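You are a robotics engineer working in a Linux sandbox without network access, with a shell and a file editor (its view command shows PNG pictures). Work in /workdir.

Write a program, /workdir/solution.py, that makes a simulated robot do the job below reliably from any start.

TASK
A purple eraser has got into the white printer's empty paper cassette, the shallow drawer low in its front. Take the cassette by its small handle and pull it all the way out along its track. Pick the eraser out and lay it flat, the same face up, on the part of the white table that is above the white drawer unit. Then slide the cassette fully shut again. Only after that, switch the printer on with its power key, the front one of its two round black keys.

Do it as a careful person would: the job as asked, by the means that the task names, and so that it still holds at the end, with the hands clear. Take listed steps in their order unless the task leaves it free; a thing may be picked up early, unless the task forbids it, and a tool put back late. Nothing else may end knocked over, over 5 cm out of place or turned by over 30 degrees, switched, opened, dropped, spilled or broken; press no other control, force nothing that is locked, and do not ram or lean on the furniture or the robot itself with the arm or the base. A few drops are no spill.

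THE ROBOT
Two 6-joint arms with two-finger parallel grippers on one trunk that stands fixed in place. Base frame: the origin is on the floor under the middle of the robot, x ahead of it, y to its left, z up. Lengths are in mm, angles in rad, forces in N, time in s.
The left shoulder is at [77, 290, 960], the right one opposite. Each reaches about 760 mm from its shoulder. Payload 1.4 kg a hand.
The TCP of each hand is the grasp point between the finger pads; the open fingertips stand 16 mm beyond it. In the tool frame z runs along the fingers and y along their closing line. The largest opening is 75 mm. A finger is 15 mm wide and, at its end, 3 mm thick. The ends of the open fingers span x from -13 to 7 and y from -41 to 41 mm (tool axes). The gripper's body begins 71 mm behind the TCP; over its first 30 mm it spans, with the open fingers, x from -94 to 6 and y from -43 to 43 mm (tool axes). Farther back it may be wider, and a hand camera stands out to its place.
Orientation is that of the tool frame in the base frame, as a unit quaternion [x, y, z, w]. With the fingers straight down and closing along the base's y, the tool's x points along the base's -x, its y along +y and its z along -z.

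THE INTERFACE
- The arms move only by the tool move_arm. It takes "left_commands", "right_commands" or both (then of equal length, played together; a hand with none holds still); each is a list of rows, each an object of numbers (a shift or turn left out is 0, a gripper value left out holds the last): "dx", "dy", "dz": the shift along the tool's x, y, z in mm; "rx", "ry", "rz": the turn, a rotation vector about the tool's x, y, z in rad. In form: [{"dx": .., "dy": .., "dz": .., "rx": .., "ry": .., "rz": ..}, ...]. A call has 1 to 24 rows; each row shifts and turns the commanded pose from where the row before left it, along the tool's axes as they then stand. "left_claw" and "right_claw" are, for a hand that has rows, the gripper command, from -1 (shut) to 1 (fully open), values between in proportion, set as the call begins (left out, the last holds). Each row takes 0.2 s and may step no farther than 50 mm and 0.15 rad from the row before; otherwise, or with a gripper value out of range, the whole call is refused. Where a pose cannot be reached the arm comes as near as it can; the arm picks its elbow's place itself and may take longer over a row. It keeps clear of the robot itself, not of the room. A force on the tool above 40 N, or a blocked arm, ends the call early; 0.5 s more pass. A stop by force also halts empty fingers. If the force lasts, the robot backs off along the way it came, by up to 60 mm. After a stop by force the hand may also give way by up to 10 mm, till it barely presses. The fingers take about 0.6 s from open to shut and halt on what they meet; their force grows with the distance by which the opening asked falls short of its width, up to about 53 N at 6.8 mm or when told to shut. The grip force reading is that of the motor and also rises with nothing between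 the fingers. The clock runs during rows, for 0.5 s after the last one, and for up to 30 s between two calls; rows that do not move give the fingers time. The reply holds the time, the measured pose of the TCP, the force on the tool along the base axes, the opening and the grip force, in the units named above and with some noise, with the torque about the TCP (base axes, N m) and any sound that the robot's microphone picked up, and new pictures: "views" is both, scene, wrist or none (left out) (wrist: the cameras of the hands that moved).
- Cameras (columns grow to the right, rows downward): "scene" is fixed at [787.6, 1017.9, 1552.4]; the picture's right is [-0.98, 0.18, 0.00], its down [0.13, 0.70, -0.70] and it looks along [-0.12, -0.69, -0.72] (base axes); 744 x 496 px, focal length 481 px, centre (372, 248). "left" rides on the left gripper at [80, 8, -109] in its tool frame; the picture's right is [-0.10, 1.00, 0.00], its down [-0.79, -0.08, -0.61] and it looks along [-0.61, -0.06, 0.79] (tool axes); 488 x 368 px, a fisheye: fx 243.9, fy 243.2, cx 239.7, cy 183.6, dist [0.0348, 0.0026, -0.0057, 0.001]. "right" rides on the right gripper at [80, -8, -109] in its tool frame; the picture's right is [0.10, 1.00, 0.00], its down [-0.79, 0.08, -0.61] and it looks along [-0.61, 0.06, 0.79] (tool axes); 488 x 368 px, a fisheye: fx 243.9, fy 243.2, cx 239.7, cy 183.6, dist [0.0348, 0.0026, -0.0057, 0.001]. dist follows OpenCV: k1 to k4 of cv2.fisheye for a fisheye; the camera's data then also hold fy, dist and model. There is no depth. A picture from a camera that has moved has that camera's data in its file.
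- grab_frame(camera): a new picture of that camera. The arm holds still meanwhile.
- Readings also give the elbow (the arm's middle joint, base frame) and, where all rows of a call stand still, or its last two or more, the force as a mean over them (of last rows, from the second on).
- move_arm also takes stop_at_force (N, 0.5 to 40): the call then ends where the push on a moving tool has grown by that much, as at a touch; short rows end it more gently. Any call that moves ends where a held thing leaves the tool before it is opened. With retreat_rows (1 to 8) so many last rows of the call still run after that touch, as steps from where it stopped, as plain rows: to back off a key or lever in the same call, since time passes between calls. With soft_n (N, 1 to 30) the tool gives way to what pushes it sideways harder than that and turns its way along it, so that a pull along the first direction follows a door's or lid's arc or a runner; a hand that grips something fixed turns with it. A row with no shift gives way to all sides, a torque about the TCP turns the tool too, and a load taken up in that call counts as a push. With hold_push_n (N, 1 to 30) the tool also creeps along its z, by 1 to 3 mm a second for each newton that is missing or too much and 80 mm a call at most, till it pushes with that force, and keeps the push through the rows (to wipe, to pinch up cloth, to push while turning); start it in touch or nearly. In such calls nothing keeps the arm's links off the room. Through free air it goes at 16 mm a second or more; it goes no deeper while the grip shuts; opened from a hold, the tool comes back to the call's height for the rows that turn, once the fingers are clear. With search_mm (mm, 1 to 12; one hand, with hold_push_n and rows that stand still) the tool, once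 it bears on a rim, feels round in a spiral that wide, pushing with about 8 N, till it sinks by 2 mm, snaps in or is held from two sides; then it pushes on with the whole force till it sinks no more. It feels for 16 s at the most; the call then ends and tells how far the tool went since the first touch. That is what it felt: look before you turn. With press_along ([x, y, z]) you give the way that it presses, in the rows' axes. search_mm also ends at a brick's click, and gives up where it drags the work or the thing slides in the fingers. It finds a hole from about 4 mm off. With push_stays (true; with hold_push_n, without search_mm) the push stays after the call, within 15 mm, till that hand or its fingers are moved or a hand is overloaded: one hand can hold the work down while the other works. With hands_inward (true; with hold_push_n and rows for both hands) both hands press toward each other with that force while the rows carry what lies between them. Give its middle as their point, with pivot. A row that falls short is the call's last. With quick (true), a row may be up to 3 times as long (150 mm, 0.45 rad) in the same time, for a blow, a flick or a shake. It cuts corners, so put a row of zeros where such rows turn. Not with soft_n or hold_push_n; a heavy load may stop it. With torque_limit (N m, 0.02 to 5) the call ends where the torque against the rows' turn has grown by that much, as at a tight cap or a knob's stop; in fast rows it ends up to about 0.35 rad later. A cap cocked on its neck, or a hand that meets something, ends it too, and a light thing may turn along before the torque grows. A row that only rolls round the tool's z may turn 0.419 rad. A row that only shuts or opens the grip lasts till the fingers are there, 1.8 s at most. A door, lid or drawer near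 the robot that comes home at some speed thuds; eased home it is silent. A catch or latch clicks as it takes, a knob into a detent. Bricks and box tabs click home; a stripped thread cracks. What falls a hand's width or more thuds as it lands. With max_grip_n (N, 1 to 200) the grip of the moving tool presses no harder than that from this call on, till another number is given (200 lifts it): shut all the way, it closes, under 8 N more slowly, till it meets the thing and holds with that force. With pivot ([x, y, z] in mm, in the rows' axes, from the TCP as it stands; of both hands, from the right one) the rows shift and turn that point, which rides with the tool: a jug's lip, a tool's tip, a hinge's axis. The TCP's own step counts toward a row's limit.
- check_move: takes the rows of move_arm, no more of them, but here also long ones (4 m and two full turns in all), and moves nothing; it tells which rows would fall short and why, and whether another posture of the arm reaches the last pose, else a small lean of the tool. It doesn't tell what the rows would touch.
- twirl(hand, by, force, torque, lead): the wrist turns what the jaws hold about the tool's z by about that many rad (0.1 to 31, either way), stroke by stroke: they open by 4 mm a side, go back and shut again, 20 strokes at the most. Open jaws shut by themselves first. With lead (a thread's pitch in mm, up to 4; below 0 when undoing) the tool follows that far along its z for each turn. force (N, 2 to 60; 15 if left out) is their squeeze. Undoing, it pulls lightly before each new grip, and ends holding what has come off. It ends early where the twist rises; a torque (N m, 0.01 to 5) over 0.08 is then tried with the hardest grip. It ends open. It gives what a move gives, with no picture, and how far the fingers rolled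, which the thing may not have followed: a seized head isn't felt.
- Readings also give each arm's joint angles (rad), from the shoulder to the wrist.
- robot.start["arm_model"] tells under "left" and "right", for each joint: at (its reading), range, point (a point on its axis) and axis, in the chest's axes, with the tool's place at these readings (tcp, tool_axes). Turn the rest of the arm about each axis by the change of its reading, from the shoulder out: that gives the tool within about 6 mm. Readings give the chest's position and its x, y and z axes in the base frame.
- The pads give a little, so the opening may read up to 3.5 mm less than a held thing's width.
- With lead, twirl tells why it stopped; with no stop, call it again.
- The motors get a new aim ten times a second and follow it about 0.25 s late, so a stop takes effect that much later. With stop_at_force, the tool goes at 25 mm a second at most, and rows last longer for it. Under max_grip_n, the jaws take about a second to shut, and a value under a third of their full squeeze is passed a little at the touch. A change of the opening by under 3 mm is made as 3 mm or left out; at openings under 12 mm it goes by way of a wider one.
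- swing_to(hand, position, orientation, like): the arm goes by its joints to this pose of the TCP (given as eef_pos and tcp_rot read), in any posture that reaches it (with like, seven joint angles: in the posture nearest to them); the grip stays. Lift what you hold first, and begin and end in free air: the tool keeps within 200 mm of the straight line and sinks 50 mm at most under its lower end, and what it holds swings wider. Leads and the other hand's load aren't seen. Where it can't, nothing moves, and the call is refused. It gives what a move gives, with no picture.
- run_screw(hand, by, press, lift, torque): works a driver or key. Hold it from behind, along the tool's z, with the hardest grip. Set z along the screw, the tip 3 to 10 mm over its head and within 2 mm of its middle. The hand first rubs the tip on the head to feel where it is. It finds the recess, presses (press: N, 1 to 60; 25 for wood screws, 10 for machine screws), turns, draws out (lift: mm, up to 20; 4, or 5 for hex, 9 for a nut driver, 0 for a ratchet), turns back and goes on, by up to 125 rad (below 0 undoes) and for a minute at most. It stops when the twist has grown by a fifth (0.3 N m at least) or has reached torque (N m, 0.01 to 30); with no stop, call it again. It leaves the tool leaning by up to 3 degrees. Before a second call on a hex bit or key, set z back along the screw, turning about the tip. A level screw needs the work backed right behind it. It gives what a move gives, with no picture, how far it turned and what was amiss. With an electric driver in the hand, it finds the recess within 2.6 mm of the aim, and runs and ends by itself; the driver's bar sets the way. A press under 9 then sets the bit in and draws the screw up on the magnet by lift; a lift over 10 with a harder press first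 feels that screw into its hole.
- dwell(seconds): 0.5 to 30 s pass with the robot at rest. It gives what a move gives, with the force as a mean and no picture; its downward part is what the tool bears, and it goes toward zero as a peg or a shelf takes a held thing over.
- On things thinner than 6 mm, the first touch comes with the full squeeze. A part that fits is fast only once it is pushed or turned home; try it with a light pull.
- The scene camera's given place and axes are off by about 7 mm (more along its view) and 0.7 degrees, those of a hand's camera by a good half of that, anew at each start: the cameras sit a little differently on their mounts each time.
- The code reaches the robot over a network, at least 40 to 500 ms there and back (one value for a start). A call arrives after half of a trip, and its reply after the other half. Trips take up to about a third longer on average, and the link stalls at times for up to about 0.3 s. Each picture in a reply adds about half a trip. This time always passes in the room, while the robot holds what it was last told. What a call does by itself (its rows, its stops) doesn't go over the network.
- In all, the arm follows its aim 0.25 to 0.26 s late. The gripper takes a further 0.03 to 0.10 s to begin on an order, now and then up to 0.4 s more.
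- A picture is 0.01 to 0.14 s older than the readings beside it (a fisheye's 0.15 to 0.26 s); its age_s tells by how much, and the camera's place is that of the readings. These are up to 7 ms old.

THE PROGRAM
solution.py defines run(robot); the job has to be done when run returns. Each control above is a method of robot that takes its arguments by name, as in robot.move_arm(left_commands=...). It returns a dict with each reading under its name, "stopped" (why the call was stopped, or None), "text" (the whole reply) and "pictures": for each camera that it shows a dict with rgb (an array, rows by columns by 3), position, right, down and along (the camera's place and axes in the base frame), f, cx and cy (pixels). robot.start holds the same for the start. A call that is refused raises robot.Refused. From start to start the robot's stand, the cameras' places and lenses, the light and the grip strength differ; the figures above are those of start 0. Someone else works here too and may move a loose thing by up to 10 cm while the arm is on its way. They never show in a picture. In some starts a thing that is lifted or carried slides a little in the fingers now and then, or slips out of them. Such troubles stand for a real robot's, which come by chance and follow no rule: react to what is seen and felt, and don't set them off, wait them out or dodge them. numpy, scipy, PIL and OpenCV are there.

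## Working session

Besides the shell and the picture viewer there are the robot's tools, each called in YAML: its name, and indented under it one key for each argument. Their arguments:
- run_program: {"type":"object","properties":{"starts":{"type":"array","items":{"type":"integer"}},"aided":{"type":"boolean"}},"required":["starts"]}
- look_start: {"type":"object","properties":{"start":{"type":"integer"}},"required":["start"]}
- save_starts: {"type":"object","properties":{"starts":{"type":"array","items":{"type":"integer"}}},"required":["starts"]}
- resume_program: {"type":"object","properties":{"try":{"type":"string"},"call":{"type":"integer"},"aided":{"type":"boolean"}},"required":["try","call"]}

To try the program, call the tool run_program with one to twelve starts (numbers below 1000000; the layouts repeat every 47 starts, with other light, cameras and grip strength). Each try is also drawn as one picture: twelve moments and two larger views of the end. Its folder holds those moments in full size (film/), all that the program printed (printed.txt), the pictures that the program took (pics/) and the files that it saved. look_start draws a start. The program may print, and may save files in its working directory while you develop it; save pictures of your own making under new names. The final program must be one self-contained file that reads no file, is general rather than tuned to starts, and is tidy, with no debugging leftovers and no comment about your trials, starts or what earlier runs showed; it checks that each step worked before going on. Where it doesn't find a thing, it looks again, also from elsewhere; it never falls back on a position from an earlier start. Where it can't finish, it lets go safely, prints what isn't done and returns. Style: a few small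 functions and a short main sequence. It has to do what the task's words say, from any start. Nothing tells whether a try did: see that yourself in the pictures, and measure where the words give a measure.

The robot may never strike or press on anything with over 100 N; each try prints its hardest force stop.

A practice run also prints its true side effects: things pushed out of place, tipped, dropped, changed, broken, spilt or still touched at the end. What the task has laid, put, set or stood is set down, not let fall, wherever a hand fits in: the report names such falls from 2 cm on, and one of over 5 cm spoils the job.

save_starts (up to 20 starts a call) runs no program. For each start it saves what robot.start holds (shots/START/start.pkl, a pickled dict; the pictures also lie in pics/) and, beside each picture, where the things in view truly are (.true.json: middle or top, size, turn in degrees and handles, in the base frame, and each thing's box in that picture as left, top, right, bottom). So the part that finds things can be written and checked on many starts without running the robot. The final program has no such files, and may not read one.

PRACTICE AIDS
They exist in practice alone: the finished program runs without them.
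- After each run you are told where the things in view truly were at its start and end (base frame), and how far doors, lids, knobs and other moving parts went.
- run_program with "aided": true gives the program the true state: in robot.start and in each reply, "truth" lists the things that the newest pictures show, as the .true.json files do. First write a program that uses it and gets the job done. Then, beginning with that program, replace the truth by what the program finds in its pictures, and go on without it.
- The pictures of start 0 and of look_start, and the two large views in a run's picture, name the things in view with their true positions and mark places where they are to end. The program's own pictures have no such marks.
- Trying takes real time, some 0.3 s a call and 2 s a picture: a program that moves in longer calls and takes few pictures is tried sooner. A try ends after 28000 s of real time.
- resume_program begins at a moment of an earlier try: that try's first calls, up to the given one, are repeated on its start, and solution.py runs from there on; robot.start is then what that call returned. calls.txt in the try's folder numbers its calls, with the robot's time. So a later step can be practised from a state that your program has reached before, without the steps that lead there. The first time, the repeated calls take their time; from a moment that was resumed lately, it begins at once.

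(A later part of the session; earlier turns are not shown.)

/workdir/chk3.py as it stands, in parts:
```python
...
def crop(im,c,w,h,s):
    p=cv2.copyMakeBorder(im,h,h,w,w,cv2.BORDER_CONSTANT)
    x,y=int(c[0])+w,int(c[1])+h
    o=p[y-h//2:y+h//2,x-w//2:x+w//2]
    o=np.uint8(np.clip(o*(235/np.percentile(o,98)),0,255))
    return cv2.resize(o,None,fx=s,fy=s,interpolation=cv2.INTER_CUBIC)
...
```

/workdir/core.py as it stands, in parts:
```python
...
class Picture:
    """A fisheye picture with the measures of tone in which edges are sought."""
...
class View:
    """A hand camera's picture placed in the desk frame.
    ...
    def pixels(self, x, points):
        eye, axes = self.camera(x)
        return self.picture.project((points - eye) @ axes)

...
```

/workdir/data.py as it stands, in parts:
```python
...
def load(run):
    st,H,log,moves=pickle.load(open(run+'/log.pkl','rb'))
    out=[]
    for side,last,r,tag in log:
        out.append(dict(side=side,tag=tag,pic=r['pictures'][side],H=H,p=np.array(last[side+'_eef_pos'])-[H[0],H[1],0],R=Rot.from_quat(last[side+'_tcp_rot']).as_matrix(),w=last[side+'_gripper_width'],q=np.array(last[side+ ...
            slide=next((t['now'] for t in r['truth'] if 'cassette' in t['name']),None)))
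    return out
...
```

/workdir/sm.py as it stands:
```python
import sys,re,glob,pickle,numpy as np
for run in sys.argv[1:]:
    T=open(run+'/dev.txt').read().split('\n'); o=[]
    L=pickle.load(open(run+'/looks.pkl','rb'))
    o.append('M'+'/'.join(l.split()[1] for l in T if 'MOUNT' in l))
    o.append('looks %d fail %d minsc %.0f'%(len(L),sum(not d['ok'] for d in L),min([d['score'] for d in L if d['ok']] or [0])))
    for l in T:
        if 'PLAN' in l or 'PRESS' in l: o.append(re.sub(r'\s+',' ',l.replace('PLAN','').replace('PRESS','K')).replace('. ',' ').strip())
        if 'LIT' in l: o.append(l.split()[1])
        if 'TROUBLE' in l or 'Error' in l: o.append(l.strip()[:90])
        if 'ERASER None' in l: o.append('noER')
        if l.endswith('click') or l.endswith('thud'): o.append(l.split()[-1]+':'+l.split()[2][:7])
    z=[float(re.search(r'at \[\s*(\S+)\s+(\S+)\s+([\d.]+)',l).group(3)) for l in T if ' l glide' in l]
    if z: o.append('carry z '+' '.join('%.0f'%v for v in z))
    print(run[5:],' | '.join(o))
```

run_program:
  starts: [324,325,326,327,328,329,330,331,332,333,334,335]

```text
start 324: the program ran to its end; ended at 394 s after 302 calls; force stops 0; side effects: none; picture: runs/032_start324/film.png
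truly, at the start (base frame, mm): printer paper cassette middle [700.0, -133.0, 770.0], slid to 0.0 (shut 0.0, open 125.0); white table top [700.0, 380.0, 757.0], turned -90.0 degrees; printer power key middle [674.0, -25.0, 817.0], slid to -0.0 (shut 0.0, open 2.0); hole punch lever middle [660.0, 162.0, 815.0], turned to -0.0 degrees (shut 0.0, open 16.0); hole punch middle [670.0, 160.0, 776.0], turned -100.0 degrees
truly, at the end (base frame, mm): printer paper cassette middle [700.0, -133.0, 770.0], slid to 0.1 (shut 0.0, open 125.0); eraser middle [621.0, 418.0, 763.0], turned 0.0 degrees; white table top [700.0, 380.0, 757.0], turned -90.0 degrees; printer power key middle [674.0, -25.0, 817.0], slid to -0.0 (shut 0.0, open 2.0); roll end cap middle [532.0, -552.0, 908.0], turned -90.0 degrees; roll end cap middle [534.0, -604.0, 909.0], turned -90.0 degrees; hole punch lever middle [660.0, 162.0, 815.0], turned to -0.0 degrees (shut 0.0, open 16.0); printer lid middle [734.0, -270.0, 842.0], turned to -0.0 degrees (shut 0.0, open 85.0); hole punch middle [670.0, 160.0, 776.0], turned -100.0 degrees; roll end cap middle [531.0, -686.0, 917.0], turned -90.0 degrees; glitter gold vinyl roll middle [696.0, -552.0, 908.0], turned -90.0 degrees
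truly, parts that move: printer paper cassette slides from 0 (shut) to 125 (open) mm: 0 at the start, 0 to 125 on the way, 0.1 at the end; printer power key slides from 0 (shut) to 2 (open) mm: -0 at the start, -0 to 0.9 on the way, -0 at the end; hole punch lever turns from 0 (shut) to 16 (open) degrees: -0 at the start, -0 to -0 on the way, -0 at the end; printer print key slides from 0 (shut) to 2 (open) mm: -0 at the start, -0 to -0 on the way, -0 at the end; stapler arm turns from 0 (shut) to 9 (open) degrees: -0 at the start, -0 to -0 on the way, -0 at the end; printer lid turns from 0 (shut) to 85 (open) degrees: -0 at the start, -0 to -0 on the way, -0 at the end; top white drawer unit drawer slides from 0 (shut) to 265 (open) mm: 0 at the start, 0 to 0 on the way, 0 at the end; swatch book cover turns from 0 (shut) to 180 (open) degrees: -0 at the start, -0 to -0 on the way, -0 at the end
staged (-20, -44)

start 325: the program ran to its end; ended at 321 s after 194 calls; force stops 0; side effects: none; picture: runs/032_start325/film.png
truly, at the start (base frame, mm): printer paper cassette middle [700.0, -133.0, 770.0], slid to 0.0 (shut 0.0, open 125.0); white table top [700.0, 380.0, 757.0], turned -90.0 degrees; printer power key middle [674.0, -25.0, 817.0], slid to -0.0 (shut 0.0, open 2.0)
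truly, at the end (base frame, mm): printer paper cassette middle [700.0, -133.0, 770.0], slid to 0.2 (shut 0.0, open 125.0); eraser middle [625.0, 410.0, 763.0], turned 0.0 degrees; white table top [700.0, 380.0, 757.0], turned -90.0 degrees; printer power key middle [674.0, -25.0, 817.0], slid to -0.0 (shut 0.0, open 2.0); roll end cap middle [532.0, -552.0, 908.0], turned -90.0 degrees; roll end cap middle [534.0, -604.0, 909.0], turned -90.0 degrees; hole punch lever middle [660.0, 162.0, 815.0], turned to -0.0 degrees (shut 0.0, open 16.0); hole punch middle [670.0, 160.0, 776.0], turned -100.0 degrees; printer lid middle [734.0, -270.0, 842.0], turned to -0.0 degrees (shut 0.0, open 85.0); roll end cap middle [531.0, -686.0, 917.0], turned -90.0 degrees; glitter gold vinyl roll middle [696.0, -552.0, 908.0], turned -90.0 degrees
truly, parts that move: printer paper cassette slides from 0 (shut) to 125 (open) mm: 0 at the start, 0 to 125 on the way, 0.2 at the end; printer power key slides from 0 (shut) to 2 (open) mm: -0 at the start, -0 to 1 on the way, -0 at the end; hole punch lever turns from 0 (shut) to 16 (open) degrees: -0 at the start, -0 to -0 on the way, -0 at the end; printer print key slides from 0 (shut) to 2 (open) mm: -0 at the start, -0 to -0 on the way, -0 at the end; stapler arm turns from 0 (shut) to 9 (open) degrees: -0 at the start, -0 to -0 on the way, -0 at the end; printer lid turns from 0 (shut) to 85 (open) degrees: -0 at the start, -0 to -0 on the way, -0 at the end; top white drawer unit drawer slides from 0 (shut) to 265 (open) mm: 0 at the start, 0 to 0 on the way, 0 at the end; swatch book cover turns from 0 (shut) to 180 (open) degrees: -0 at the start, -0 to -0 on the way, -0 at the end
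staged (-20, 44)

start 326: the program ran to its end; ended at 425 s after 293 calls; force stops 0; side effects: none; picture: runs/032_start326/film.png
truly, at the start (base frame, mm): printer paper cassette middle [700.0, -133.0, 770.0], slid to 0.0 (shut 0.0, open 125.0); white table top [700.0, 380.0, 757.0], turned -90.0 degrees; printer power key middle [674.0, -25.0, 817.0], slid to -0.0 (shut 0.0, open 2.0); roll end cap middle [532.0, -552.0, 908.0], turned -90.0 degrees; printer lid middle [734.0, -270.0, 842.0], turned to -0.0 degrees (shut 0.0, open 85.0); roll end cap middle [534.0, -604.0, 909.0], turned -90.0 degrees; hole punch lever middle [660.0, 162.0, 815.0], turned to -0.0 degrees (shut 0.0, open 16.0)
truly, at the end (base frame, mm): printer paper cassette middle [700.0, -133.0, 770.0], slid to 0.1 (shut 0.0, open 125.0); eraser middle [625.0, 418.0, 763.0], turned 0.0 degrees; white table top [700.0, 380.0, 757.0], turned -90.0 degrees; printer power key middle [674.0, -25.0, 817.0], slid to -0.0 (shut 0.0, open 2.0); roll end cap middle [532.0, -552.0, 908.0], turned -90.0 degrees; roll end cap middle [534.0, -604.0, 909.0], turned -90.0 degrees; hole punch lever middle [660.0, 162.0, 815.0], turned to -0.0 degrees (shut 0.0, open 16.0); printer lid middle [733.0, -270.0, 842.0], turned to -0.0 degrees (shut 0.0, open 85.0); hole punch middle [670.0, 160.0, 776.0], turned -100.0 degrees; roll end cap middle [531.0, -686.0, 917.0], turned -90.0 degrees; glitter gold vinyl roll middle [696.0, -552.0, 908.0], turned -90.0 degrees
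truly, parts that move: printer paper cassette slides from 0 (shut) to 125 (open) mm: 0 at the start, 0 to 125 on the way, 0.1 at the end; printer power key slides from 0 (shut) to 2 (open) mm: -0 at the start, -0 to 0.8 on the way, -0 at the end; printer lid turns from 0 (shut) to 85 (open) degrees: -0 at the start, -0 to -0 on the way, -0 at the end; hole punch lever turns from 0 (shut) to 16 (open) degrees: -0 at the start, -0 to -0 on the way, -0 at the end; printer print key slides from 0 (shut) to 2 (open) mm: -0 at the start, -0 to -0 on the way, -0 at the end; stapler arm turns from 0 (shut) to 9 (open) degrees: -0 at the start, -0 to -0 on the way, -0 at the end; top white drawer unit drawer slides from 0 (shut) to 265 (open) mm: 0 at the start, 0 to 0 on the way, 0 at the end; swatch book cover turns from 0 (shut) to 180 (open) degrees: -0 at the start, -0 to -0 on the way, -0 at the end
staged (-8, -44)

start 327: the program ran to its end; ended at 408 s after 278 calls; force stops 0; side effects: none; picture: runs/032_start327/film.png
truly, at the start (base frame, mm): printer paper cassette middle [700.0, -133.0, 770.0], slid to 0.0 (shut 0.0, open 125.0); white table top [700.0, 380.0, 757.0], turned -90.0 degrees; printer power key middle [674.0, -25.0, 817.0], slid to -0.0 (shut 0.0, open 2.0); roll end cap middle [532.0, -552.0, 908.0], turned -90.0 degrees; printer lid middle [734.0, -270.0, 842.0], turned to -0.0 degrees (shut 0.0, open 85.0); hole punch lever middle [660.0, 162.0, 815.0], turned to -0.0 degrees (shut 0.0, open 16.0); roll end cap middle [534.0, -604.0, 909.0], turned -90.0 degrees
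truly, at the end (base frame, mm): printer paper cassette middle [700.0, -133.0, 770.0], slid to 0.1 (shut 0.0, open 125.0); eraser middle [621.0, 400.0, 763.0], turned 1.0 degrees; white table top [700.0, 380.0, 757.0], turned -90.0 degrees; printer power key middle [674.0, -25.0, 817.0], slid to -0.0 (shut 0.0, open 2.0); roll end cap middle [532.0, -552.0, 908.0], turned -90.0 degrees; roll end cap middle [534.0, -604.0, 909.0], turned -90.0 degrees; hole punch lever middle [660.0, 162.0, 815.0], turned to -0.0 degrees (shut 0.0, open 16.0); printer lid middle [734.0, -270.0, 842.0], turned to -0.0 degrees (shut 0.0, open 85.0); hole punch middle [670.0, 160.0, 776.0], turned -100.0 degrees; roll end cap middle [531.0, -686.0, 917.0], turned -90.0 degrees; glitter gold vinyl roll middle [696.0, -552.0, 908.0], turned -90.0 degrees
truly, parts that move: printer paper cassette slides from 0 (shut) to 125 (open) mm: 0 at the start, 0 to 125 on the way, 0.1 at the end; printer power key slides from 0 (shut) to 2 (open) mm: -0 at the start, -0 to 1.1 on the way, -0 at the end; printer lid turns from 0 (shut) to 85 (open) degrees: -0 at the start, -0 to -0 on the way, -0 at the end; hole punch lever turns from 0 (shut) to 16 (open) degrees: -0 at the start, -0 to -0 on the way, -0 at the end; printer print key slides from 0 (shut) to 2 (open) mm: -0 at the start, -0 to -0 on the way, -0 at the end; stapler arm turns from 0 (shut) to 9 (open) degrees: -0 at the start, -0 to -0 on the way, -0 at the end; top white drawer unit drawer slides from 0 (shut) to 265 (open) mm: 0 at the start, 0 to 0 on the way, 0 at the end; swatch book cover turns from 0 (shut) to 180 (open) degrees: -0 at the start, -0 to -0 on the way, -0 at the end
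staged (2, -36)

start 328: the program ran to its end; ended at 492 s after 371 calls; force stops 0; side effects: none; picture: runs/032_start328/film.png
truly, at the start (base frame, mm): printer paper cassette middle [700.0, -133.0, 770.0], slid to 0.0 (shut 0.0, open 125.0); white table top [700.0, 380.0, 757.0], turned -90.0 degrees; printer power key middle [674.0, -25.0, 817.0], slid to -0.0 (shut 0.0, open 2.0); roll end cap middle [532.0, -552.0, 908.0], turned -90.0 degrees; printer lid middle [734.0, -270.0, 842.0], turned to -0.0 degrees (shut 0.0, open 85.0); hole punch lever middle [660.0, 162.0, 815.0], turned to -0.0 degrees (shut 0.0, open 16.0)
truly, at the end (base frame, mm): printer paper cassette middle [699.0, -133.0, 770.0], slid to 0.2 (shut 0.0, open 125.0); eraser middle [628.0, 414.0, 763.0], turned -90.0 degrees; white table top [700.0, 380.0, 757.0], turned -90.0 degrees; printer power key middle [674.0, -25.0, 817.0], slid to -0.0 (shut 0.0, open 2.0); roll end cap middle [532.0, -552.0, 908.0], turned -90.0 degrees; roll end cap middle [534.0, -604.0, 909.0], turned -90.0 degrees; hole punch lever middle [660.0, 162.0, 815.0], turned to -0.0 degrees (shut 0.0, open 16.0); printer lid middle [733.0, -270.0, 842.0], turned to -0.0 degrees (shut 0.0, open 85.0); hole punch middle [670.0, 160.0, 776.0], turned -100.0 degrees; roll end cap middle [531.0, -686.0, 917.0], turned -90.0 degrees; glitter gold vinyl roll middle [696.0, -552.0, 908.0], turned -90.0 degrees
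truly, parts that move: printer paper cassette slides from 0 (shut) to 125 (open) mm: 0 at the start, 0 to 125 on the way, 0.2 at the end; printer power key slides from 0 (shut) to 2 (open) mm: -0 at the start, -0 to 0.6 on the way, -0 at the end; printer lid turns from 0 (shut) to 85 (open) degrees: -0 at the start, -0 to -0 on the way, -0 at the end; hole punch lever turns from 0 (shut) to 16 (open) degrees: -0 at the start, -0 to -0 on the way, -0 at the end; printer print key slides from 0 (shut) to 2 (open) mm: -0 at the start, -0 to -0 on the way, -0 at the end; stapler arm turns from 0 (shut) to 9 (open) degrees: -0 at the start, -0 to -0 on the way, -0 at the end; top white drawer unit drawer slides from 0 (shut) to 265 (open) mm: 0 at the start, 0 to 0 on the way, 0 at the end; swatch book cover turns from 0 (shut) to 180 (open) degrees: -0 at the start, -0 to -0 on the way, -0 at the end
staged (12, 44)
trouble: the fingers don't get down beside the eraser

start 329: the program ran to its end; ended at 438 s after 294 calls; force stops 0; side effects: none; picture: runs/032_start329/film.png
truly, at the start (base frame, mm): printer paper cassette middle [750.0, -83.0, 770.0], slid to 0.0 (shut 0.0, open 125.0); white table top [750.0, 430.0, 757.0], turned -90.0 degrees; printer power key middle [724.0, 25.0, 817.0], slid to -0.0 (shut 0.0, open 2.0)
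truly, at the end (base frame, mm): printer paper cassette middle [750.0, -83.0, 770.0], slid to 0.1 (shut 0.0, open 125.0); eraser middle [674.0, 481.0, 763.0], turned 1.0 degrees; white table top [750.0, 430.0, 757.0], turned -90.0 degrees; printer power key middle [724.0, 25.0, 817.0], slid to -0.0 (shut 0.0, open 2.0); roll end cap middle [582.0, -502.0, 908.0], turned -90.0 degrees; roll end cap middle [584.0, -554.0, 909.0], turned -90.0 degrees; hole punch lever middle [710.0, 212.0, 815.0], turned to -0.0 degrees (shut 0.0, open 16.0); roll end cap middle [581.0, -636.0, 917.0], turned -90.0 degrees; roll end cap middle [579.0, -641.0, 857.0], turned -90.0 degrees
truly, parts that move: printer paper cassette slides from 0 (shut) to 125 (open) mm: 0 at the start, 0 to 125 on the way, 0.1 at the end; printer power key slides from 0 (shut) to 2 (open) mm: -0 at the start, -0 to 0.6 on the way, -0 at the end; hole punch lever turns from 0 (shut) to 16 (open) degrees: -0 at the start, -0 to -0 on the way, -0 at the end; printer print key slides from 0 (shut) to 2 (open) mm: -0 at the start, -0 to -0 on the way, -0 at the end; printer lid turns from 0 (shut) to 85 (open) degrees: -0 at the start, -0 to -0 on the way, -0 at the end; stapler arm turns from 0 (shut) to 9 (open) degrees: -0 at the start, -0 to -0 on the way, -0 at the end; top white drawer unit drawer slides from 0 (shut) to 265 (open) mm: 0 at the start, 0 to 0 on the way, 0 at the end; swatch book cover turns from 0 (shut) to 180 (open) degrees: -0 at the start, -0 to -0 on the way, -0 at the end
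staged (22, -25)

start 330: the program ran to its end; ended at 442 s after 269 calls; force stops 0; side effects: none; picture: runs/032_start330/film.png
truly, at the start (base frame, mm): printer paper cassette middle [700.0, -83.0, 770.0], slid to 0.0 (shut 0.0, open 125.0); white table top [700.0, 430.0, 757.0], turned -90.0 degrees; printer power key middle [674.0, 25.0, 817.0], slid to -0.0 (shut 0.0, open 2.0); hole punch lever middle [660.0, 212.0, 815.0], turned to -0.0 degrees (shut 0.0, open 16.0); hole punch middle [670.0, 210.0, 776.0], turned -100.0 degrees; printer print key middle [714.0, 25.0, 831.0], slid to -0.0 (shut 0.0, open 2.0); roll end cap middle [532.0, -502.0, 908.0], turned -90.0 degrees
truly, at the end (base frame, mm): printer paper cassette middle [700.0, -83.0, 770.0], slid to 0.1 (shut 0.0, open 125.0); eraser middle [626.0, 471.0, 763.0], turned -90.0 degrees; white table top [700.0, 430.0, 757.0], turned -90.0 degrees; printer power key middle [674.0, 25.0, 817.0], slid to -0.0 (shut 0.0, open 2.0); roll end cap middle [532.0, -502.0, 908.0], turned -90.0 degrees; roll end cap middle [534.0, -554.0, 909.0], turned -90.0 degrees; hole punch lever middle [660.0, 212.0, 815.0], turned to -0.0 degrees (shut 0.0, open 16.0); roll end cap middle [531.0, -636.0, 917.0], turned -90.0 degrees; hole punch middle [670.0, 210.0, 776.0], turned -100.0 degrees; roll end cap middle [529.0, -641.0, 857.0], turned -90.0 degrees; glitter gold vinyl roll middle [696.0, -502.0, 908.0], turned -90.0 degrees; printer lid middle [734.0, -220.0, 842.0], turned to -0.0 degrees (shut 0.0, open 85.0); pale vinyl roll middle [713.0, -501.0, 965.0], turned -90.0 degrees; pearl vinyl roll middle [718.0, -502.0, 1018.0], turned -90.0 degrees; roll end cap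 middle [532.0, -690.0, 973.0], turned -90.0 degrees; matt red vinyl roll middle [708.0, -505.0, 851.0], turned -90.0 degrees
truly, parts that move: printer paper cassette slides from 0 (shut) to 125 (open) mm: 0 at the start, 0 to 125 on the way, 0.1 at the end; printer power key slides from 0 (shut) to 2 (open) mm: -0 at the start, -0 to 1.2 on the way, -0 at the end; hole punch lever turns from 0 (shut) to 16 (open) degrees: -0 at the start, -0 to -0 on the way, -0 at the end; printer print key slides from 0 (shut) to 2 (open) mm: -0 at the start, -0 to -0 on the way, -0 at the end; stapler arm turns from 0 (shut) to 9 (open) degrees: -0 at the start, -0 to -0 on the way, -0 at the end; printer lid turns from 0 (shut) to 85 (open) degrees: -0 at the start, -0 to -0 on the way, -0 at the end; top white drawer unit drawer slides from 0 (shut) to 265 (open) mm: 0 at the start, 0 to 0 on the way, 0 at the end; swatch book cover turns from 0 (shut) to 180 (open) degrees: -0 at the start, -0 to -0 on the way, -0 at the end
staged (-8, 44)

start 331: the program ran to its end; ended at 453 s after 278 calls; force stops 0; side effects: none; picture: runs/032_start331/film.png
truly, at the start (base frame, mm): printer paper cassette middle [650.0, -133.0, 770.0], slid to 0.0 (shut 0.0, open 125.0); white table top [650.0, 380.0, 757.0], turned -90.0 degrees; printer power key middle [624.0, -25.0, 817.0], slid to -0.0 (shut 0.0, open 2.0); roll end cap middle [482.0, -552.0, 908.0], turned -90.0 degrees; printer lid middle [684.0, -270.0, 842.0], turned to -0.0 degrees (shut 0.0, open 85.0); hole punch lever middle [610.0, 162.0, 815.0], turned to -0.0 degrees (shut 0.0, open 16.0); roll end cap middle [484.0, -604.0, 909.0], turned -90.0 degrees; printer print key middle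 [664.0, -25.0, 831.0], slid to -0.0 (shut 0.0, open 2.0); hole punch middle [620.0, 160.0, 776.0], turned -100.0 degrees; transfer printer middle [695.0, -244.0, 813.0], turned -90.0 degrees
truly, at the end (base frame, mm): printer paper cassette middle [650.0, -133.0, 770.0], slid to 0.1 (shut 0.0, open 125.0); eraser middle [583.0, 398.0, 763.0], turned -179.0 degrees; white table top [650.0, 380.0, 757.0], turned -90.0 degrees; printer power key middle [624.0, -25.0, 817.0], slid to -0.0 (shut 0.0, open 2.0); roll end cap middle [482.0, -552.0, 908.0], turned -90.0 degrees; hole punch lever middle [610.0, 162.0, 815.0], turned to -0.0 degrees (shut 0.0, open 16.0); roll end cap middle [484.0, -604.0, 909.0], turned -90.0 degrees; printer lid middle [684.0, -270.0, 842.0], turned to -0.0 degrees (shut 0.0, open 85.0); hole punch middle [620.0, 160.0, 776.0], turned -100.0 degrees; stapler arm middle [700.0, 348.0, 798.0], turned to -0.0 degrees (shut 0.0, open 9.0); glitter gold vinyl roll middle [646.0, -552.0, 908.0], turned -90.0 degrees; pale vinyl roll middle [663.0, -551.0, 965.0], turned -90.0 degrees; stapler middle [700.0, 350.0, 773.0], turned -82.0 degrees; roll end cap middle [481.0, -686.0, 917.0], turned -90.0 degrees; transfer printer middle [695.0, -244.0, 813.0], turned -90.0 degrees; pearl vinyl roll middle [668.0, -552.0, 1018.0], turned -90.0 degrees
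truly, parts that move: printer paper cassette slides from 0 (shut) to 125 (open) mm: 0 at the start, 0 to 125 on the way, 0.1 at the end; printer power key slides from 0 (shut) to 2 (open) mm: -0 at the start, -0 to 0.5 on the way, -0 at the end; printer lid turns from 0 (shut) to 85 (open) degrees: -0 at the start, -0 to -0 on the way, -0 at the end; hole punch lever turns from 0 (shut) to 16 (open) degrees: -0 at the start, -0 to -0 on the way, -0 at the end; printer print key slides from 0 (shut) to 2 (open) mm: -0 at the start, -0 to -0 on the way, -0 at the end; stapler arm turns from 0 (shut) to 9 (open) degrees: -0 at the start, -0 to -0 on the way, -0 at the end; top white drawer unit drawer slides from 0 (shut) to 265 (open) mm: 0 at the start, 0 to 0 on the way, 0 at the end; swatch book cover turns from 0 (shut) to 180 (open) degrees: -0 at the start, -0 to -0 on the way, -0 at the end
staged (32, 44)

start 332: the program ran to its end; ended at 931 s after 543 calls; force stops 0; side effects: none; picture: runs/032_start332/film.png
truly, at the start (base frame, mm): printer paper cassette middle [750.0, -133.0, 770.0], slid to 0.0 (shut 0.0, open 125.0); white table top [750.0, 380.0, 757.0], turned -90.0 degrees; printer power key middle [724.0, -25.0, 817.0], slid to -0.0 (shut 0.0, open 2.0)
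truly, at the end (base frame, mm): printer paper cassette middle [627.0, -132.0, 770.0], slid to 125.0 (shut 0.0, open 125.0); eraser middle [672.0, -191.0, 775.0], turned -12.0 degrees; white table top [750.0, 380.0, 757.0], turned -90.0 degrees; printer power key middle [727.0, -25.0, 817.0], slid to -0.0 (shut 0.0, open 2.0); roll end cap middle [582.0, -552.0, 908.0], turned -90.0 degrees; roll end cap middle [584.0, -604.0, 909.0], turned -90.0 degrees; hole punch lever middle [710.0, 162.0, 815.0], turned to -0.0 degrees (shut 0.0, open 16.0)
truly, parts that move: printer paper cassette slides from 0 (shut) to 125 (open) mm: 0 at the start, 0 to 125 on the way, 125 at the end; printer power key slides from 0 (shut) to 2 (open) mm: -0 at the start, -0 to -0 on the way, -0 at the end; hole punch lever turns from 0 (shut) to 16 (open) degrees: -0 at the start, -0 to -0 on the way, -0 at the end; printer print key slides from 0 (shut) to 2 (open) mm: -0 at the start, -0 to -0 on the way, -0 at the end; stapler arm turns from 0 (shut) to 9 (open) degrees: -0 at the start, -0 to -0 on the way, -0 at the end; printer lid turns from 0 (shut) to 85 (open) degrees: -0 at the start, -0 to -0 on the way, -0 at the end; top white drawer unit drawer slides from 0 (shut) to 265 (open) mm: 0 at the start, 0 to 0 on the way, 0 at the end; swatch book cover turns from 0 (shut) to 180 (open) degrees: -0 at the start, -0 to -0 on the way, -0 at the end
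staged (15, -44)
trouble: the eraser could not be laid on the table
Stopped because the eraser could not be laid on the table. Not done: lay the eraser on the table, shut the cassette, switch the printer on

start 333: the program ran to its end; ended at 397 s after 251 calls; force stops 0; side effects: none; picture: runs/032_start333/film.png
truly, at the start (base frame, mm): printer paper cassette middle [700.0, -133.0, 770.0], slid to 0.0 (shut 0.0, open 125.0); white table top [700.0, 380.0, 757.0], turned -90.0 degrees; printer power key middle [674.0, -25.0, 817.0], slid to -0.0 (shut 0.0, open 2.0); hole punch lever middle [660.0, 162.0, 815.0], turned to -0.0 degrees (shut 0.0, open 16.0)
truly, at the end (base frame, mm): printer paper cassette middle [700.0, -133.0, 770.0], slid to 0.1 (shut 0.0, open 125.0); eraser middle [630.0, 411.0, 763.0], turned 0.0 degrees; white table top [700.0, 380.0, 757.0], turned -90.0 degrees; printer power key middle [674.0, -25.0, 817.0], slid to -0.0 (shut 0.0, open 2.0); roll end cap middle [532.0, -552.0, 908.0], turned -90.0 degrees; roll end cap middle [534.0, -604.0, 909.0], turned -90.0 degrees; hole punch lever middle [660.0, 162.0, 815.0], turned to -0.0 degrees (shut 0.0, open 16.0); hole punch middle [670.0, 160.0, 776.0], turned -100.0 degrees; printer lid middle [733.0, -270.0, 842.0], turned to -0.0 degrees (shut 0.0, open 85.0); roll end cap middle [531.0, -686.0, 917.0], turned -90.0 degrees
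truly, parts that move: printer paper cassette slides from 0 (shut) to 125 (open) mm: 0 at the start, 0 to 125 on the way, 0.1 at the end; printer power key slides from 0 (shut) to 2 (open) mm: -0 at the start, -0 to 1.4 on the way, -0 at the end; hole punch lever turns from 0 (shut) to 16 (open) degrees: -0 at the start, -0 to -0 on the way, -0 at the end; printer print key slides from 0 (shut) to 2 (open) mm: -0 at the start, -0 to -0 on the way, -0 at the end; stapler arm turns from 0 (shut) to 9 (open) degrees: -0 at the start, -0 to -0 on the way, -0 at the end; printer lid turns from 0 (shut) to 85 (open) degrees: -0 at the start, -0 to -0 on the way, -0 at the end; top white drawer unit drawer slides from 0 (shut) to 265 (open) mm: 0 at the start, 0 to 0 on the way, 0 at the end; swatch book cover turns from 0 (shut) to 180 (open) degrees: -0 at the start, -0 to -0 on the way, -0 at the end
staged (-27, -44)
trouble: the left arm was stopped: stopped in row 7 (left hand): the held thing left the tool; the commanded pose is now the measured one

start 334: the program ran to its end; ended at 262 s after 200 calls; force stops 0; side effects: none; picture: runs/032_start334/film.png
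truly, at the start (base frame, mm): printer paper cassette middle [750.0, -83.0, 770.0], slid to 0.0 (shut 0.0, open 125.0); white table top [750.0, 430.0, 757.0], turned -90.0 degrees; printer power key middle [724.0, 25.0, 817.0], slid to -0.0 (shut 0.0, open 2.0); hole punch lever middle [710.0, 212.0, 815.0], turned to -0.0 degrees (shut 0.0, open 16.0)
truly, at the end (base frame, mm): printer paper cassette middle [749.0, -83.0, 770.0], slid to 0.2 (shut 0.0, open 125.0); eraser middle [681.0, 461.0, 763.0], turned -88.0 degrees; white table top [750.0, 430.0, 757.0], turned -90.0 degrees; printer power key middle [724.0, 25.0, 817.0], slid to -0.0 (shut 0.0, open 2.0); roll end cap middle [582.0, -502.0, 908.0], turned -90.0 degrees; roll end cap middle [584.0, -554.0, 909.0], turned -90.0 degrees; hole punch lever middle [710.0, 212.0, 815.0], turned to -0.0 degrees (shut 0.0, open 16.0); roll end cap middle [581.0, -636.0, 917.0], turned -90.0 degrees; roll end cap middle [579.0, -641.0, 857.0], turned -90.0 degrees; hole punch middle [720.0, 210.0, 776.0], turned -100.0 degrees
truly, parts that move: printer paper cassette slides from 0 (shut) to 125 (open) mm: 0 at the start, 0 to 125 on the way, 0.2 at the end; printer power key slides from 0 (shut) to 2 (open) mm: -0 at the start, -0 to 0.2 on the way, -0 at the end; hole punch lever turns from 0 (shut) to 16 (open) degrees: -0 at the start, -0 to -0 on the way, -0 at the end; printer print key slides from 0 (shut) to 2 (open) mm: -0 at the start, -0 to -0 on the way, -0 at the end; stapler arm turns from 0 (shut) to 9 (open) degrees: -0 at the start, -0 to -0 on the way, -0 at the end; printer lid turns from 0 (shut) to 85 (open) degrees: -0 at the start, -0 to -0 on the way, -0 at the end; top white drawer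 unit drawer slides from 0 (shut) to 265 (open) mm: 0 at the start, 0 to 0 on the way, 0 at the end; swatch book cover turns from 0 (shut) to 180 (open) degrees: -0 at the start, -0 to -0 on the way, -0 at the end
staged (5, 30)

start 335: the program ran to its end; ended at 240 s after 139 calls; force stops 0; side effects: none; picture: runs/032_start335/film.png
truly, at the start (base frame, mm): printer paper cassette middle [700.0, -83.0, 770.0], slid to 0.0 (shut 0.0, open 125.0); white table top [700.0, 430.0, 757.0], turned -90.0 degrees; printer power key middle [674.0, 25.0, 817.0], slid to -0.0 (shut 0.0, open 2.0); hole punch lever middle [660.0, 212.0, 815.0], turned to -0.0 degrees (shut 0.0, open 16.0); hole punch middle [670.0, 210.0, 776.0], turned -100.0 degrees; printer print key middle [714.0, 25.0, 831.0], slid to -0.0 (shut 0.0, open 2.0); roll end cap middle [532.0, -502.0, 908.0], turned -90.0 degrees
truly, at the end (base frame, mm): printer paper cassette middle [700.0, -83.0, 770.0], slid to 0.2 (shut 0.0, open 125.0); eraser middle [630.0, 456.0, 763.0], turned -88.0 degrees; white table top [700.0, 430.0, 757.0], turned -90.0 degrees; printer power key middle [674.0, 25.0, 817.0], slid to -0.0 (shut 0.0, open 2.0); roll end cap middle [532.0, -502.0, 908.0], turned -90.0 degrees; roll end cap middle [534.0, -554.0, 909.0], turned -90.0 degrees; hole punch lever middle [660.0, 212.0, 815.0], turned to -0.0 degrees (shut 0.0, open 16.0); roll end cap middle [531.0, -636.0, 917.0], turned -90.0 degrees; hole punch middle [670.0, 210.0, 776.0], turned -100.0 degrees; roll end cap middle [529.0, -641.0, 857.0], turned -90.0 degrees; glitter gold vinyl roll middle [696.0, -502.0, 908.0], turned -90.0 degrees; printer lid middle [734.0, -220.0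, 842.0], turned to -0.0 degrees (shut 0.0, open 85.0); pale vinyl roll middle [713.0, -501.0, 965.0], turned -90.0 degrees; pearl vinyl roll middle [718.0, -502.0, 1018.0], turned -90.0 degrees; roll end cap middle [532.0, -690.0, 973.0], turned -90.0 degrees; matt red vinyl roll middle [708.0, -505.0, 851.0], turned -90.0 degrees
truly, parts that move: printer paper cassette slides from 0 (shut) to 125 (open) mm: 0 at the start, 0 to 125 on the way, 0.2 at the end; printer power key slides from 0 (shut) to 2 (open) mm: -0 at the start, -0 to 0.5 on the way, -0 at the end; hole punch lever turns from 0 (shut) to 16 (open) degrees: -0 at the start, -0 to -0 on the way, -0 at the end; printer print key slides from 0 (shut) to 2 (open) mm: -0 at the start, -0 to -0 on the way, -0 at the end; stapler arm turns from 0 (shut) to 9 (open) degrees: -0 at the start, -0 to -0 on the way, -0 at the end; printer lid turns from 0 (shut) to 85 (open) degrees: -0 at the start, -0 to -0 on the way, -0 at the end; top white drawer unit drawer slides from 0 (shut) to 265 (open) mm: 0 at the start, 0 to 0 on the way, 0 at the end; swatch book cover turns from 0 (shut) to 180 (open) degrees: -0 at the start, -0 to -0 on the way, -0 at the end
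not staged [ 10.3   2.8 769. ]
```

```bash
cd /workdir; python3 sm.py runs/032_start* | sed -E 's/ \| carry z.*//; s/M0[^|]*\| //; s/ \| click:run_cas//' | cut -c1-900; cat runs/032_start*/dev.txt | grep -a HOVER | awk '{print $3}' | sort -n | tail -5 | tr '\n' ' '
```

```text
032_start324 looks 25 fail 0 minsc 34 | [-23 -43.] 271 right [ 45 -51 38 18 0 0 0.] to [-34 -14.] 8s | [-21 -23.] 309 right [ 39 -46 5 0 0 9 0.] to [-52 32.] 1s | [-49 32.] 320 left [ 48 -40 0 0 0 0 0.] to [ 10 545.] 0s | K right [ 52.4 105.7 831.7] 57 | -0.272 | click:sink_to | -0.458
032_start325 looks 21 fail 0 minsc 28 | [-22 44.] 270 left [ 54 -60 30 -15 0 0 0.] to [ 10 546.] 2s | K right [ 53 106 832.] 54 | -0.178 | click:sink_to | -0.375
032_start326 looks 25 fail 0 minsc 30 | [-11 -45.] 269 swing 9s | [-16 -45.] 305 right [ 39 -50 5 0 0 13 0.] to [-52 32.] 1s | [-48 32.] 321 left [ 45 -39 0 0 0 0 0.] to [ 10 554.] 0s | K right [ 52.4 105.7 831.7] 57 | -0.224 | click:sink_to | -0.396
032_start327 looks 25 fail 0 minsc 36 | [ -0 -40.] 271 swing 6s | [ -4 -45.] 305 right [ 45 -35 20 0 0 25 0.] to [-52 32.] 0s | [-51 32.] 320 left [ 42 -40 0 0 0 0 0.] to [ 10 547.] 0s | K right [ 53 106 832.] 54 | -0.219 | click:sink_to | -0.392
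032_start328 looks 31 fail 0 minsc 34 | [13 40.] 267 swing 6s | [11 44.] 230 right [ 51 30 -20 15 0 41 0.] to [-32 7.] 1s | TROUBLE the fingers don't get down beside the eraser | [11 45.] 229 right [ 51 29 -20 15 0 42 0.] to [-32 7.] 1s | [-24 14.] 207 left [ 54 -63 0 4 0 10 1.] to [ 10 547.] 1s | K right [ 51.8 105.5 831.4] 60 | -0.247 | click:sink_to | -0.418
032_start329 looks 25 fail 0 minsc 56 | [ 20 -29.] 271 right [57 -4 -5 8 0 34 1.] to [-37 -1.] 1s | [-28 1.] 265 right [39 -5 0 -4 0 0 1.] to [-52 32.] 3s | [-51 32.] 320 left [ 51 -40 0 0 0 0 0.] to [ 10 555.] 0s | K left [ 50.1 111.2 830.2] 69 | -0.228 | click:sink_to | -0.338
032_start330 looks 25 fail 0 minsc 50 | [-10 41.] 270 swing 11s | [-14 44.] 236 right [39 56 0 0 0 15 0.] to [-45 0.] 3s | [-45 1.] 237 left [ 42 -33 0 0 0 0 1.] to [ 10 557.] 0s | K left [ 52.4 110.3 831.7] 57 | -0.232 | click:sink_to | -0.378
032_start331 looks 32 fail 0 minsc 29 | [29 41.] 271 swing 6s | noER | [22 48.] 322 swing 5s | noER | noER | noER | noER | noER | noER | [24 50.] 209 left [ 54 4 -25 15 0 59 0.] to [ 10 543.] 0s | K right [ 55.7 107.1 832.9] 42 | -0.199 | click:sink_to | -0.415
032_start332 looks 40 fail 0 minsc 37 | [ 15 -44.] 271 swing 6s | [ 12 -43.] 290 swing 5s | [ 16 -43.] 293 swing 6s | [ 22 -43.] 292 swing 6s | [ 26 -43.] 291 swing 6s | [ 39 -38.] 26 swing 5s | [ 6 -73.] 273 swing 6s | [ 4 -73.] 270 swing 6s | [ 2 -73.] 267 swing 6s | [ 1 -74.] 267 swing 6s | [ 2 -73.] 270 swing 6s | [ 2 -73.] 272 swing 6s | [ 0 -74.] 262 swing 6s | [ 2 -73.] 270 swing 6s | TROUBLE the eraser could not be laid on the table
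032_start333 looks 27 fail 0 minsc 62 | [-25 -44.] 271 left [ 57 -59 30 15 0 0 0.] to [ 10 549.] 20s | TROUBLE the left arm was stopped: stopped in row 7 (left hand): the held thing left the to | [-42 10.] 305 left [ 48 -55 0 0 0 0 0.] to [ 10 549.] 0s | K left [ 51.8 110.5 831.4] 60 | -0.269 | click:sink_to | -0.385
032_start334 looks 21 fail 0 minsc 83 | [-24 18.] 220 left [ 54 -45 5 0 0 8 1.] to [ 10 555.] 1s | K left [ 50.1 111.2 830.2] 69 | -0.22 | click:sink_to | -0.332
032_start335 looks 18 fail 0 minsc 65 | [10 3.] 270 left [60 -5 -5 4 0 24 1.] to [ 10 553.] 1s | K left [ 53 110 832.] 54 | -0.212 | click:sink_to | -0.349
8.7 8.7 8.8 8.8 8.8 
```

```bash
cd /workdir; n=$(grep -an "PLAN" runs/032_start332/dev.txt | head -1 | cut -d: -f1); m=$(grep -an "PLAN" runs/032_start332/dev.txt | sed -n 3p | cut -d: -f1);  sed -n "$((n-2)),${m}p" runs/032_start332/dev.txt | grep -av "line_up\|sink_to\|park\|rise_to\|look_from\|HOVER" | sed 's/<try_moving//; s/  */ /g; s/ w 0.0.*//' | cut -c1-105
python3 - <<'E'
import pickle,numpy as np,cv2,sys
sys.path.insert(0,'/workdir')
from core import *
from PIL import Image
L=pickle.load(open('/workdir/runs/032_start332/looks.pkl','rb'))
S=[d for d in L if 'sightings' in d['who']]
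ims=[]
for i in (3,4,7,8,9,10):
    d=S[i]; v=View(Picture(d['pic']),d['read'],d['mount'],d['w'],d['x'])
    u,w=v.pixels(v.x,np.array([10,-45,775.])).astype(int)
    ims.append(np.array(Image.fromarray(d['pic']['rgb']).crop((u-40,w-40,u+40,w+40)).resize((280,280),Image.LANCZOS)))
Image.fromarray(np.hstack(ims)).save('/workdir/pics/f031.png')
E
```

```text
 LOOK 12 True 155.0 0.73 x [-668. 133.7 3.3] [-0.2 -1.3 0.7] 124.5 moved [ 0.2 -0.1 -0. ] [-0.1 -0. -0.2]
 ERASER Eraser(foot=array([ 14.5, -44.1, 769. ]), yaw=np.float64(270.98247707399634), lettered=np.True_)
 PLAN [ 15. -44.] 271 swing 6s
173.6 r swing_out cmd [ 339.6 30.4 -135.6] got [326.9 175.6 -51. ] at [ -6.1 9.9 909.3] F [-8. -6. 1.]
 LOOK 13 True 45.0 0.7 x [-664.5 133.8 -0.4] [-1.5 0.7 1.2] 125.0 moved [ 3.3 -0.2 1.6] [-0.2 -0.1 0.2]
190.0 r swing_out cmd [-0.5 -0.4 -8.2] got [ -1.6 -1.1 -10.4] at [-20.5 0.8 782.2] F [-8. -4. 3.]
191.3 r swing_out cmd [9. 0.7 2.2] got [8.9 2.2 2. ] at [-11.6 3. 784.2] F [-7. -2. 1.]
192.7 r swing_out cmd [ 8.1 -1.5 0.2] got [ 8.8 -2.4 1.5] at [ -2.8 0.6 785.7] F [-6. -1. 2.]
193.8 r swing_out cmd [ 7.3 0.9 -1.3] got [ 6.6 1.3 -1.8] at [ 3.8 1.9 783.9] F [-6. -2. 1.]
195.5 r swing_out cmd [ 0.7 -16.4 0.4] got [ 3.8 -9.8 -1.5] at [ 7.6 -7.9 782.4] F [ 4. 4. -1.]
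197.4 r swing_out cmd [-19.3 -6.7 1.9] got [-18.3 -0.5 0.7] at [-10.7 -8.4 783.1] F [ 9. 6. -4.]
199.0 r swing_out cmd [-11.3 -8.5 1.2] got [-11.7 -1.5 -0.4] at [-22.4 -9.9 782.7] F [ 4. 4. -2.]
200.6 r swing_out cmd [ -9.2 -11.1 1.6] got [-11.6 -25. 0.1] at [-34. -34.9 782.8] F [ 8. 4. -4.]
201.9 r swing_out cmd [-6.3 8.1 1.5] got [-8.1 1.3 -0.3] at [-42.1 -33.6 782.5] F [ 5. 2. -2.]
203.1 r swing_out cmd [-5.6 -0.9 1.9] got [-7.6 0.4 0. ] at [-49.7 -33.2 782.5] F [ 6. 2. -2.]
204.8 r swing_out cmd [-11.8 15. 9.2] got [-10.1 13.8 8.7] at [-59.8 -19.4 791.2] F [ 3. 1. -2.]
 LOOK 14 True 152.0 0.72 x [-668. 133.7 3.5] [-0.2 -1.3 0.9] 124.7 moved [ 0. -0. 0.2] [-0. -0. 0.2]
 ERASER Eraser(foot=array([ 12.3, -42.9, 769. ]), yaw=np.float64(290.05290144296225), lettered=np.True_)
 PLAN [ 12. -43.] 290 swing 5s
227.2 r swing_out cmd [ 334.6 38.5 -134.4] got [324.3 172.4 -53.1] at [ -8.9 7.6 909.6] F [-9. -5. 1.]
 LOOK 15 True 47.0 0.69 x [-663.6 130.4 -1. ] [-1.6 0.6 1. ] 124.9 moved [ 0.9 -3.4 -0.6] [-0. -0. -0.2]
244.6 r swing_out cmd [-2.5 -1.5 -6.9] got [-0.2 -1.3 -5. ] at [-25.5 4.6 786.2] F [-6. -3. 4.]
245.7 r swing_out cmd [ 4.4 -0.2 -1.8] got [ 0.5 0.6 -4.8] at [-25. 5.2 781.4] F [-7. -2. 3.]
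247.1 r swing_out cmd [10.5 -0.7 2.9] got [10.2 -0.1 3.9] at [-14.8 5.1 785.3] F [-7. -2. 3.]
248.2 r swing_out cmd [ 7. -0.7 -1. ] got [ 8. -0.2 -0.9] at [ -6.8 4.9 784.4] F [-7. -2. 4.]
250.4 r swing_out cmd [ -1. -24.4 -0.1] got [ 2.4 -17.2 -2.4] at [ -4.4 -12.3 782. ] F [ 5. 5. -2.]
252.1 r swing_out cmd [-15.9 -7.3 2.3] got [-15.4 -7.3 0. ] at [-19.8 -19.6 782. ] F [ 4. 3. -2.]
253.2 r swing_out cmd [-5.9 -2.8 2.3] got [-6.9 -7. 0.1] at [-26.7 -26.6 782.1] F [ 4. 2. -3.]
254.3 r swing_out cmd [-3.9 0.7 2.3] got [-5. -1.7 -0.1] at [-31.7 -28.3 782. ] F [ 4. 3. -3.]
255.5 r swing_out cmd [-3.4 -1.7 2.4] got [-4.8 -2.1 0.2] at [-36.5 -30.4 782.2] F [ 5. 2. -3.]
256.6 r swing_out cmd [-2.7 -4.1 2.2] got [-4.9 -5.2 0.1] at [-41.4 -35.6 782.3] F [ 5. 3. -3.]
258.4 r swing_out cmd [-11.8 15. 9.2] got [-9.1 12.9 10.3] at [-50.5 -22.7 792.6] F [ 5. 1. -3.]
 LOOK 16 True 156.0 0.74 x [-667.9 133.7 3.3] [-0.2 -1.4 0.9] 124.8 moved [ 0.1 -0.1 -0.2] [-0.1 -0. 0. ]
 ERASER Eraser(foot=array([ 16.1, -43. , 769. ]), yaw=np.float64(292.80836417675107), lettered=np.True_)
 PLAN [ 16. -43.] 293 swing 6s
```

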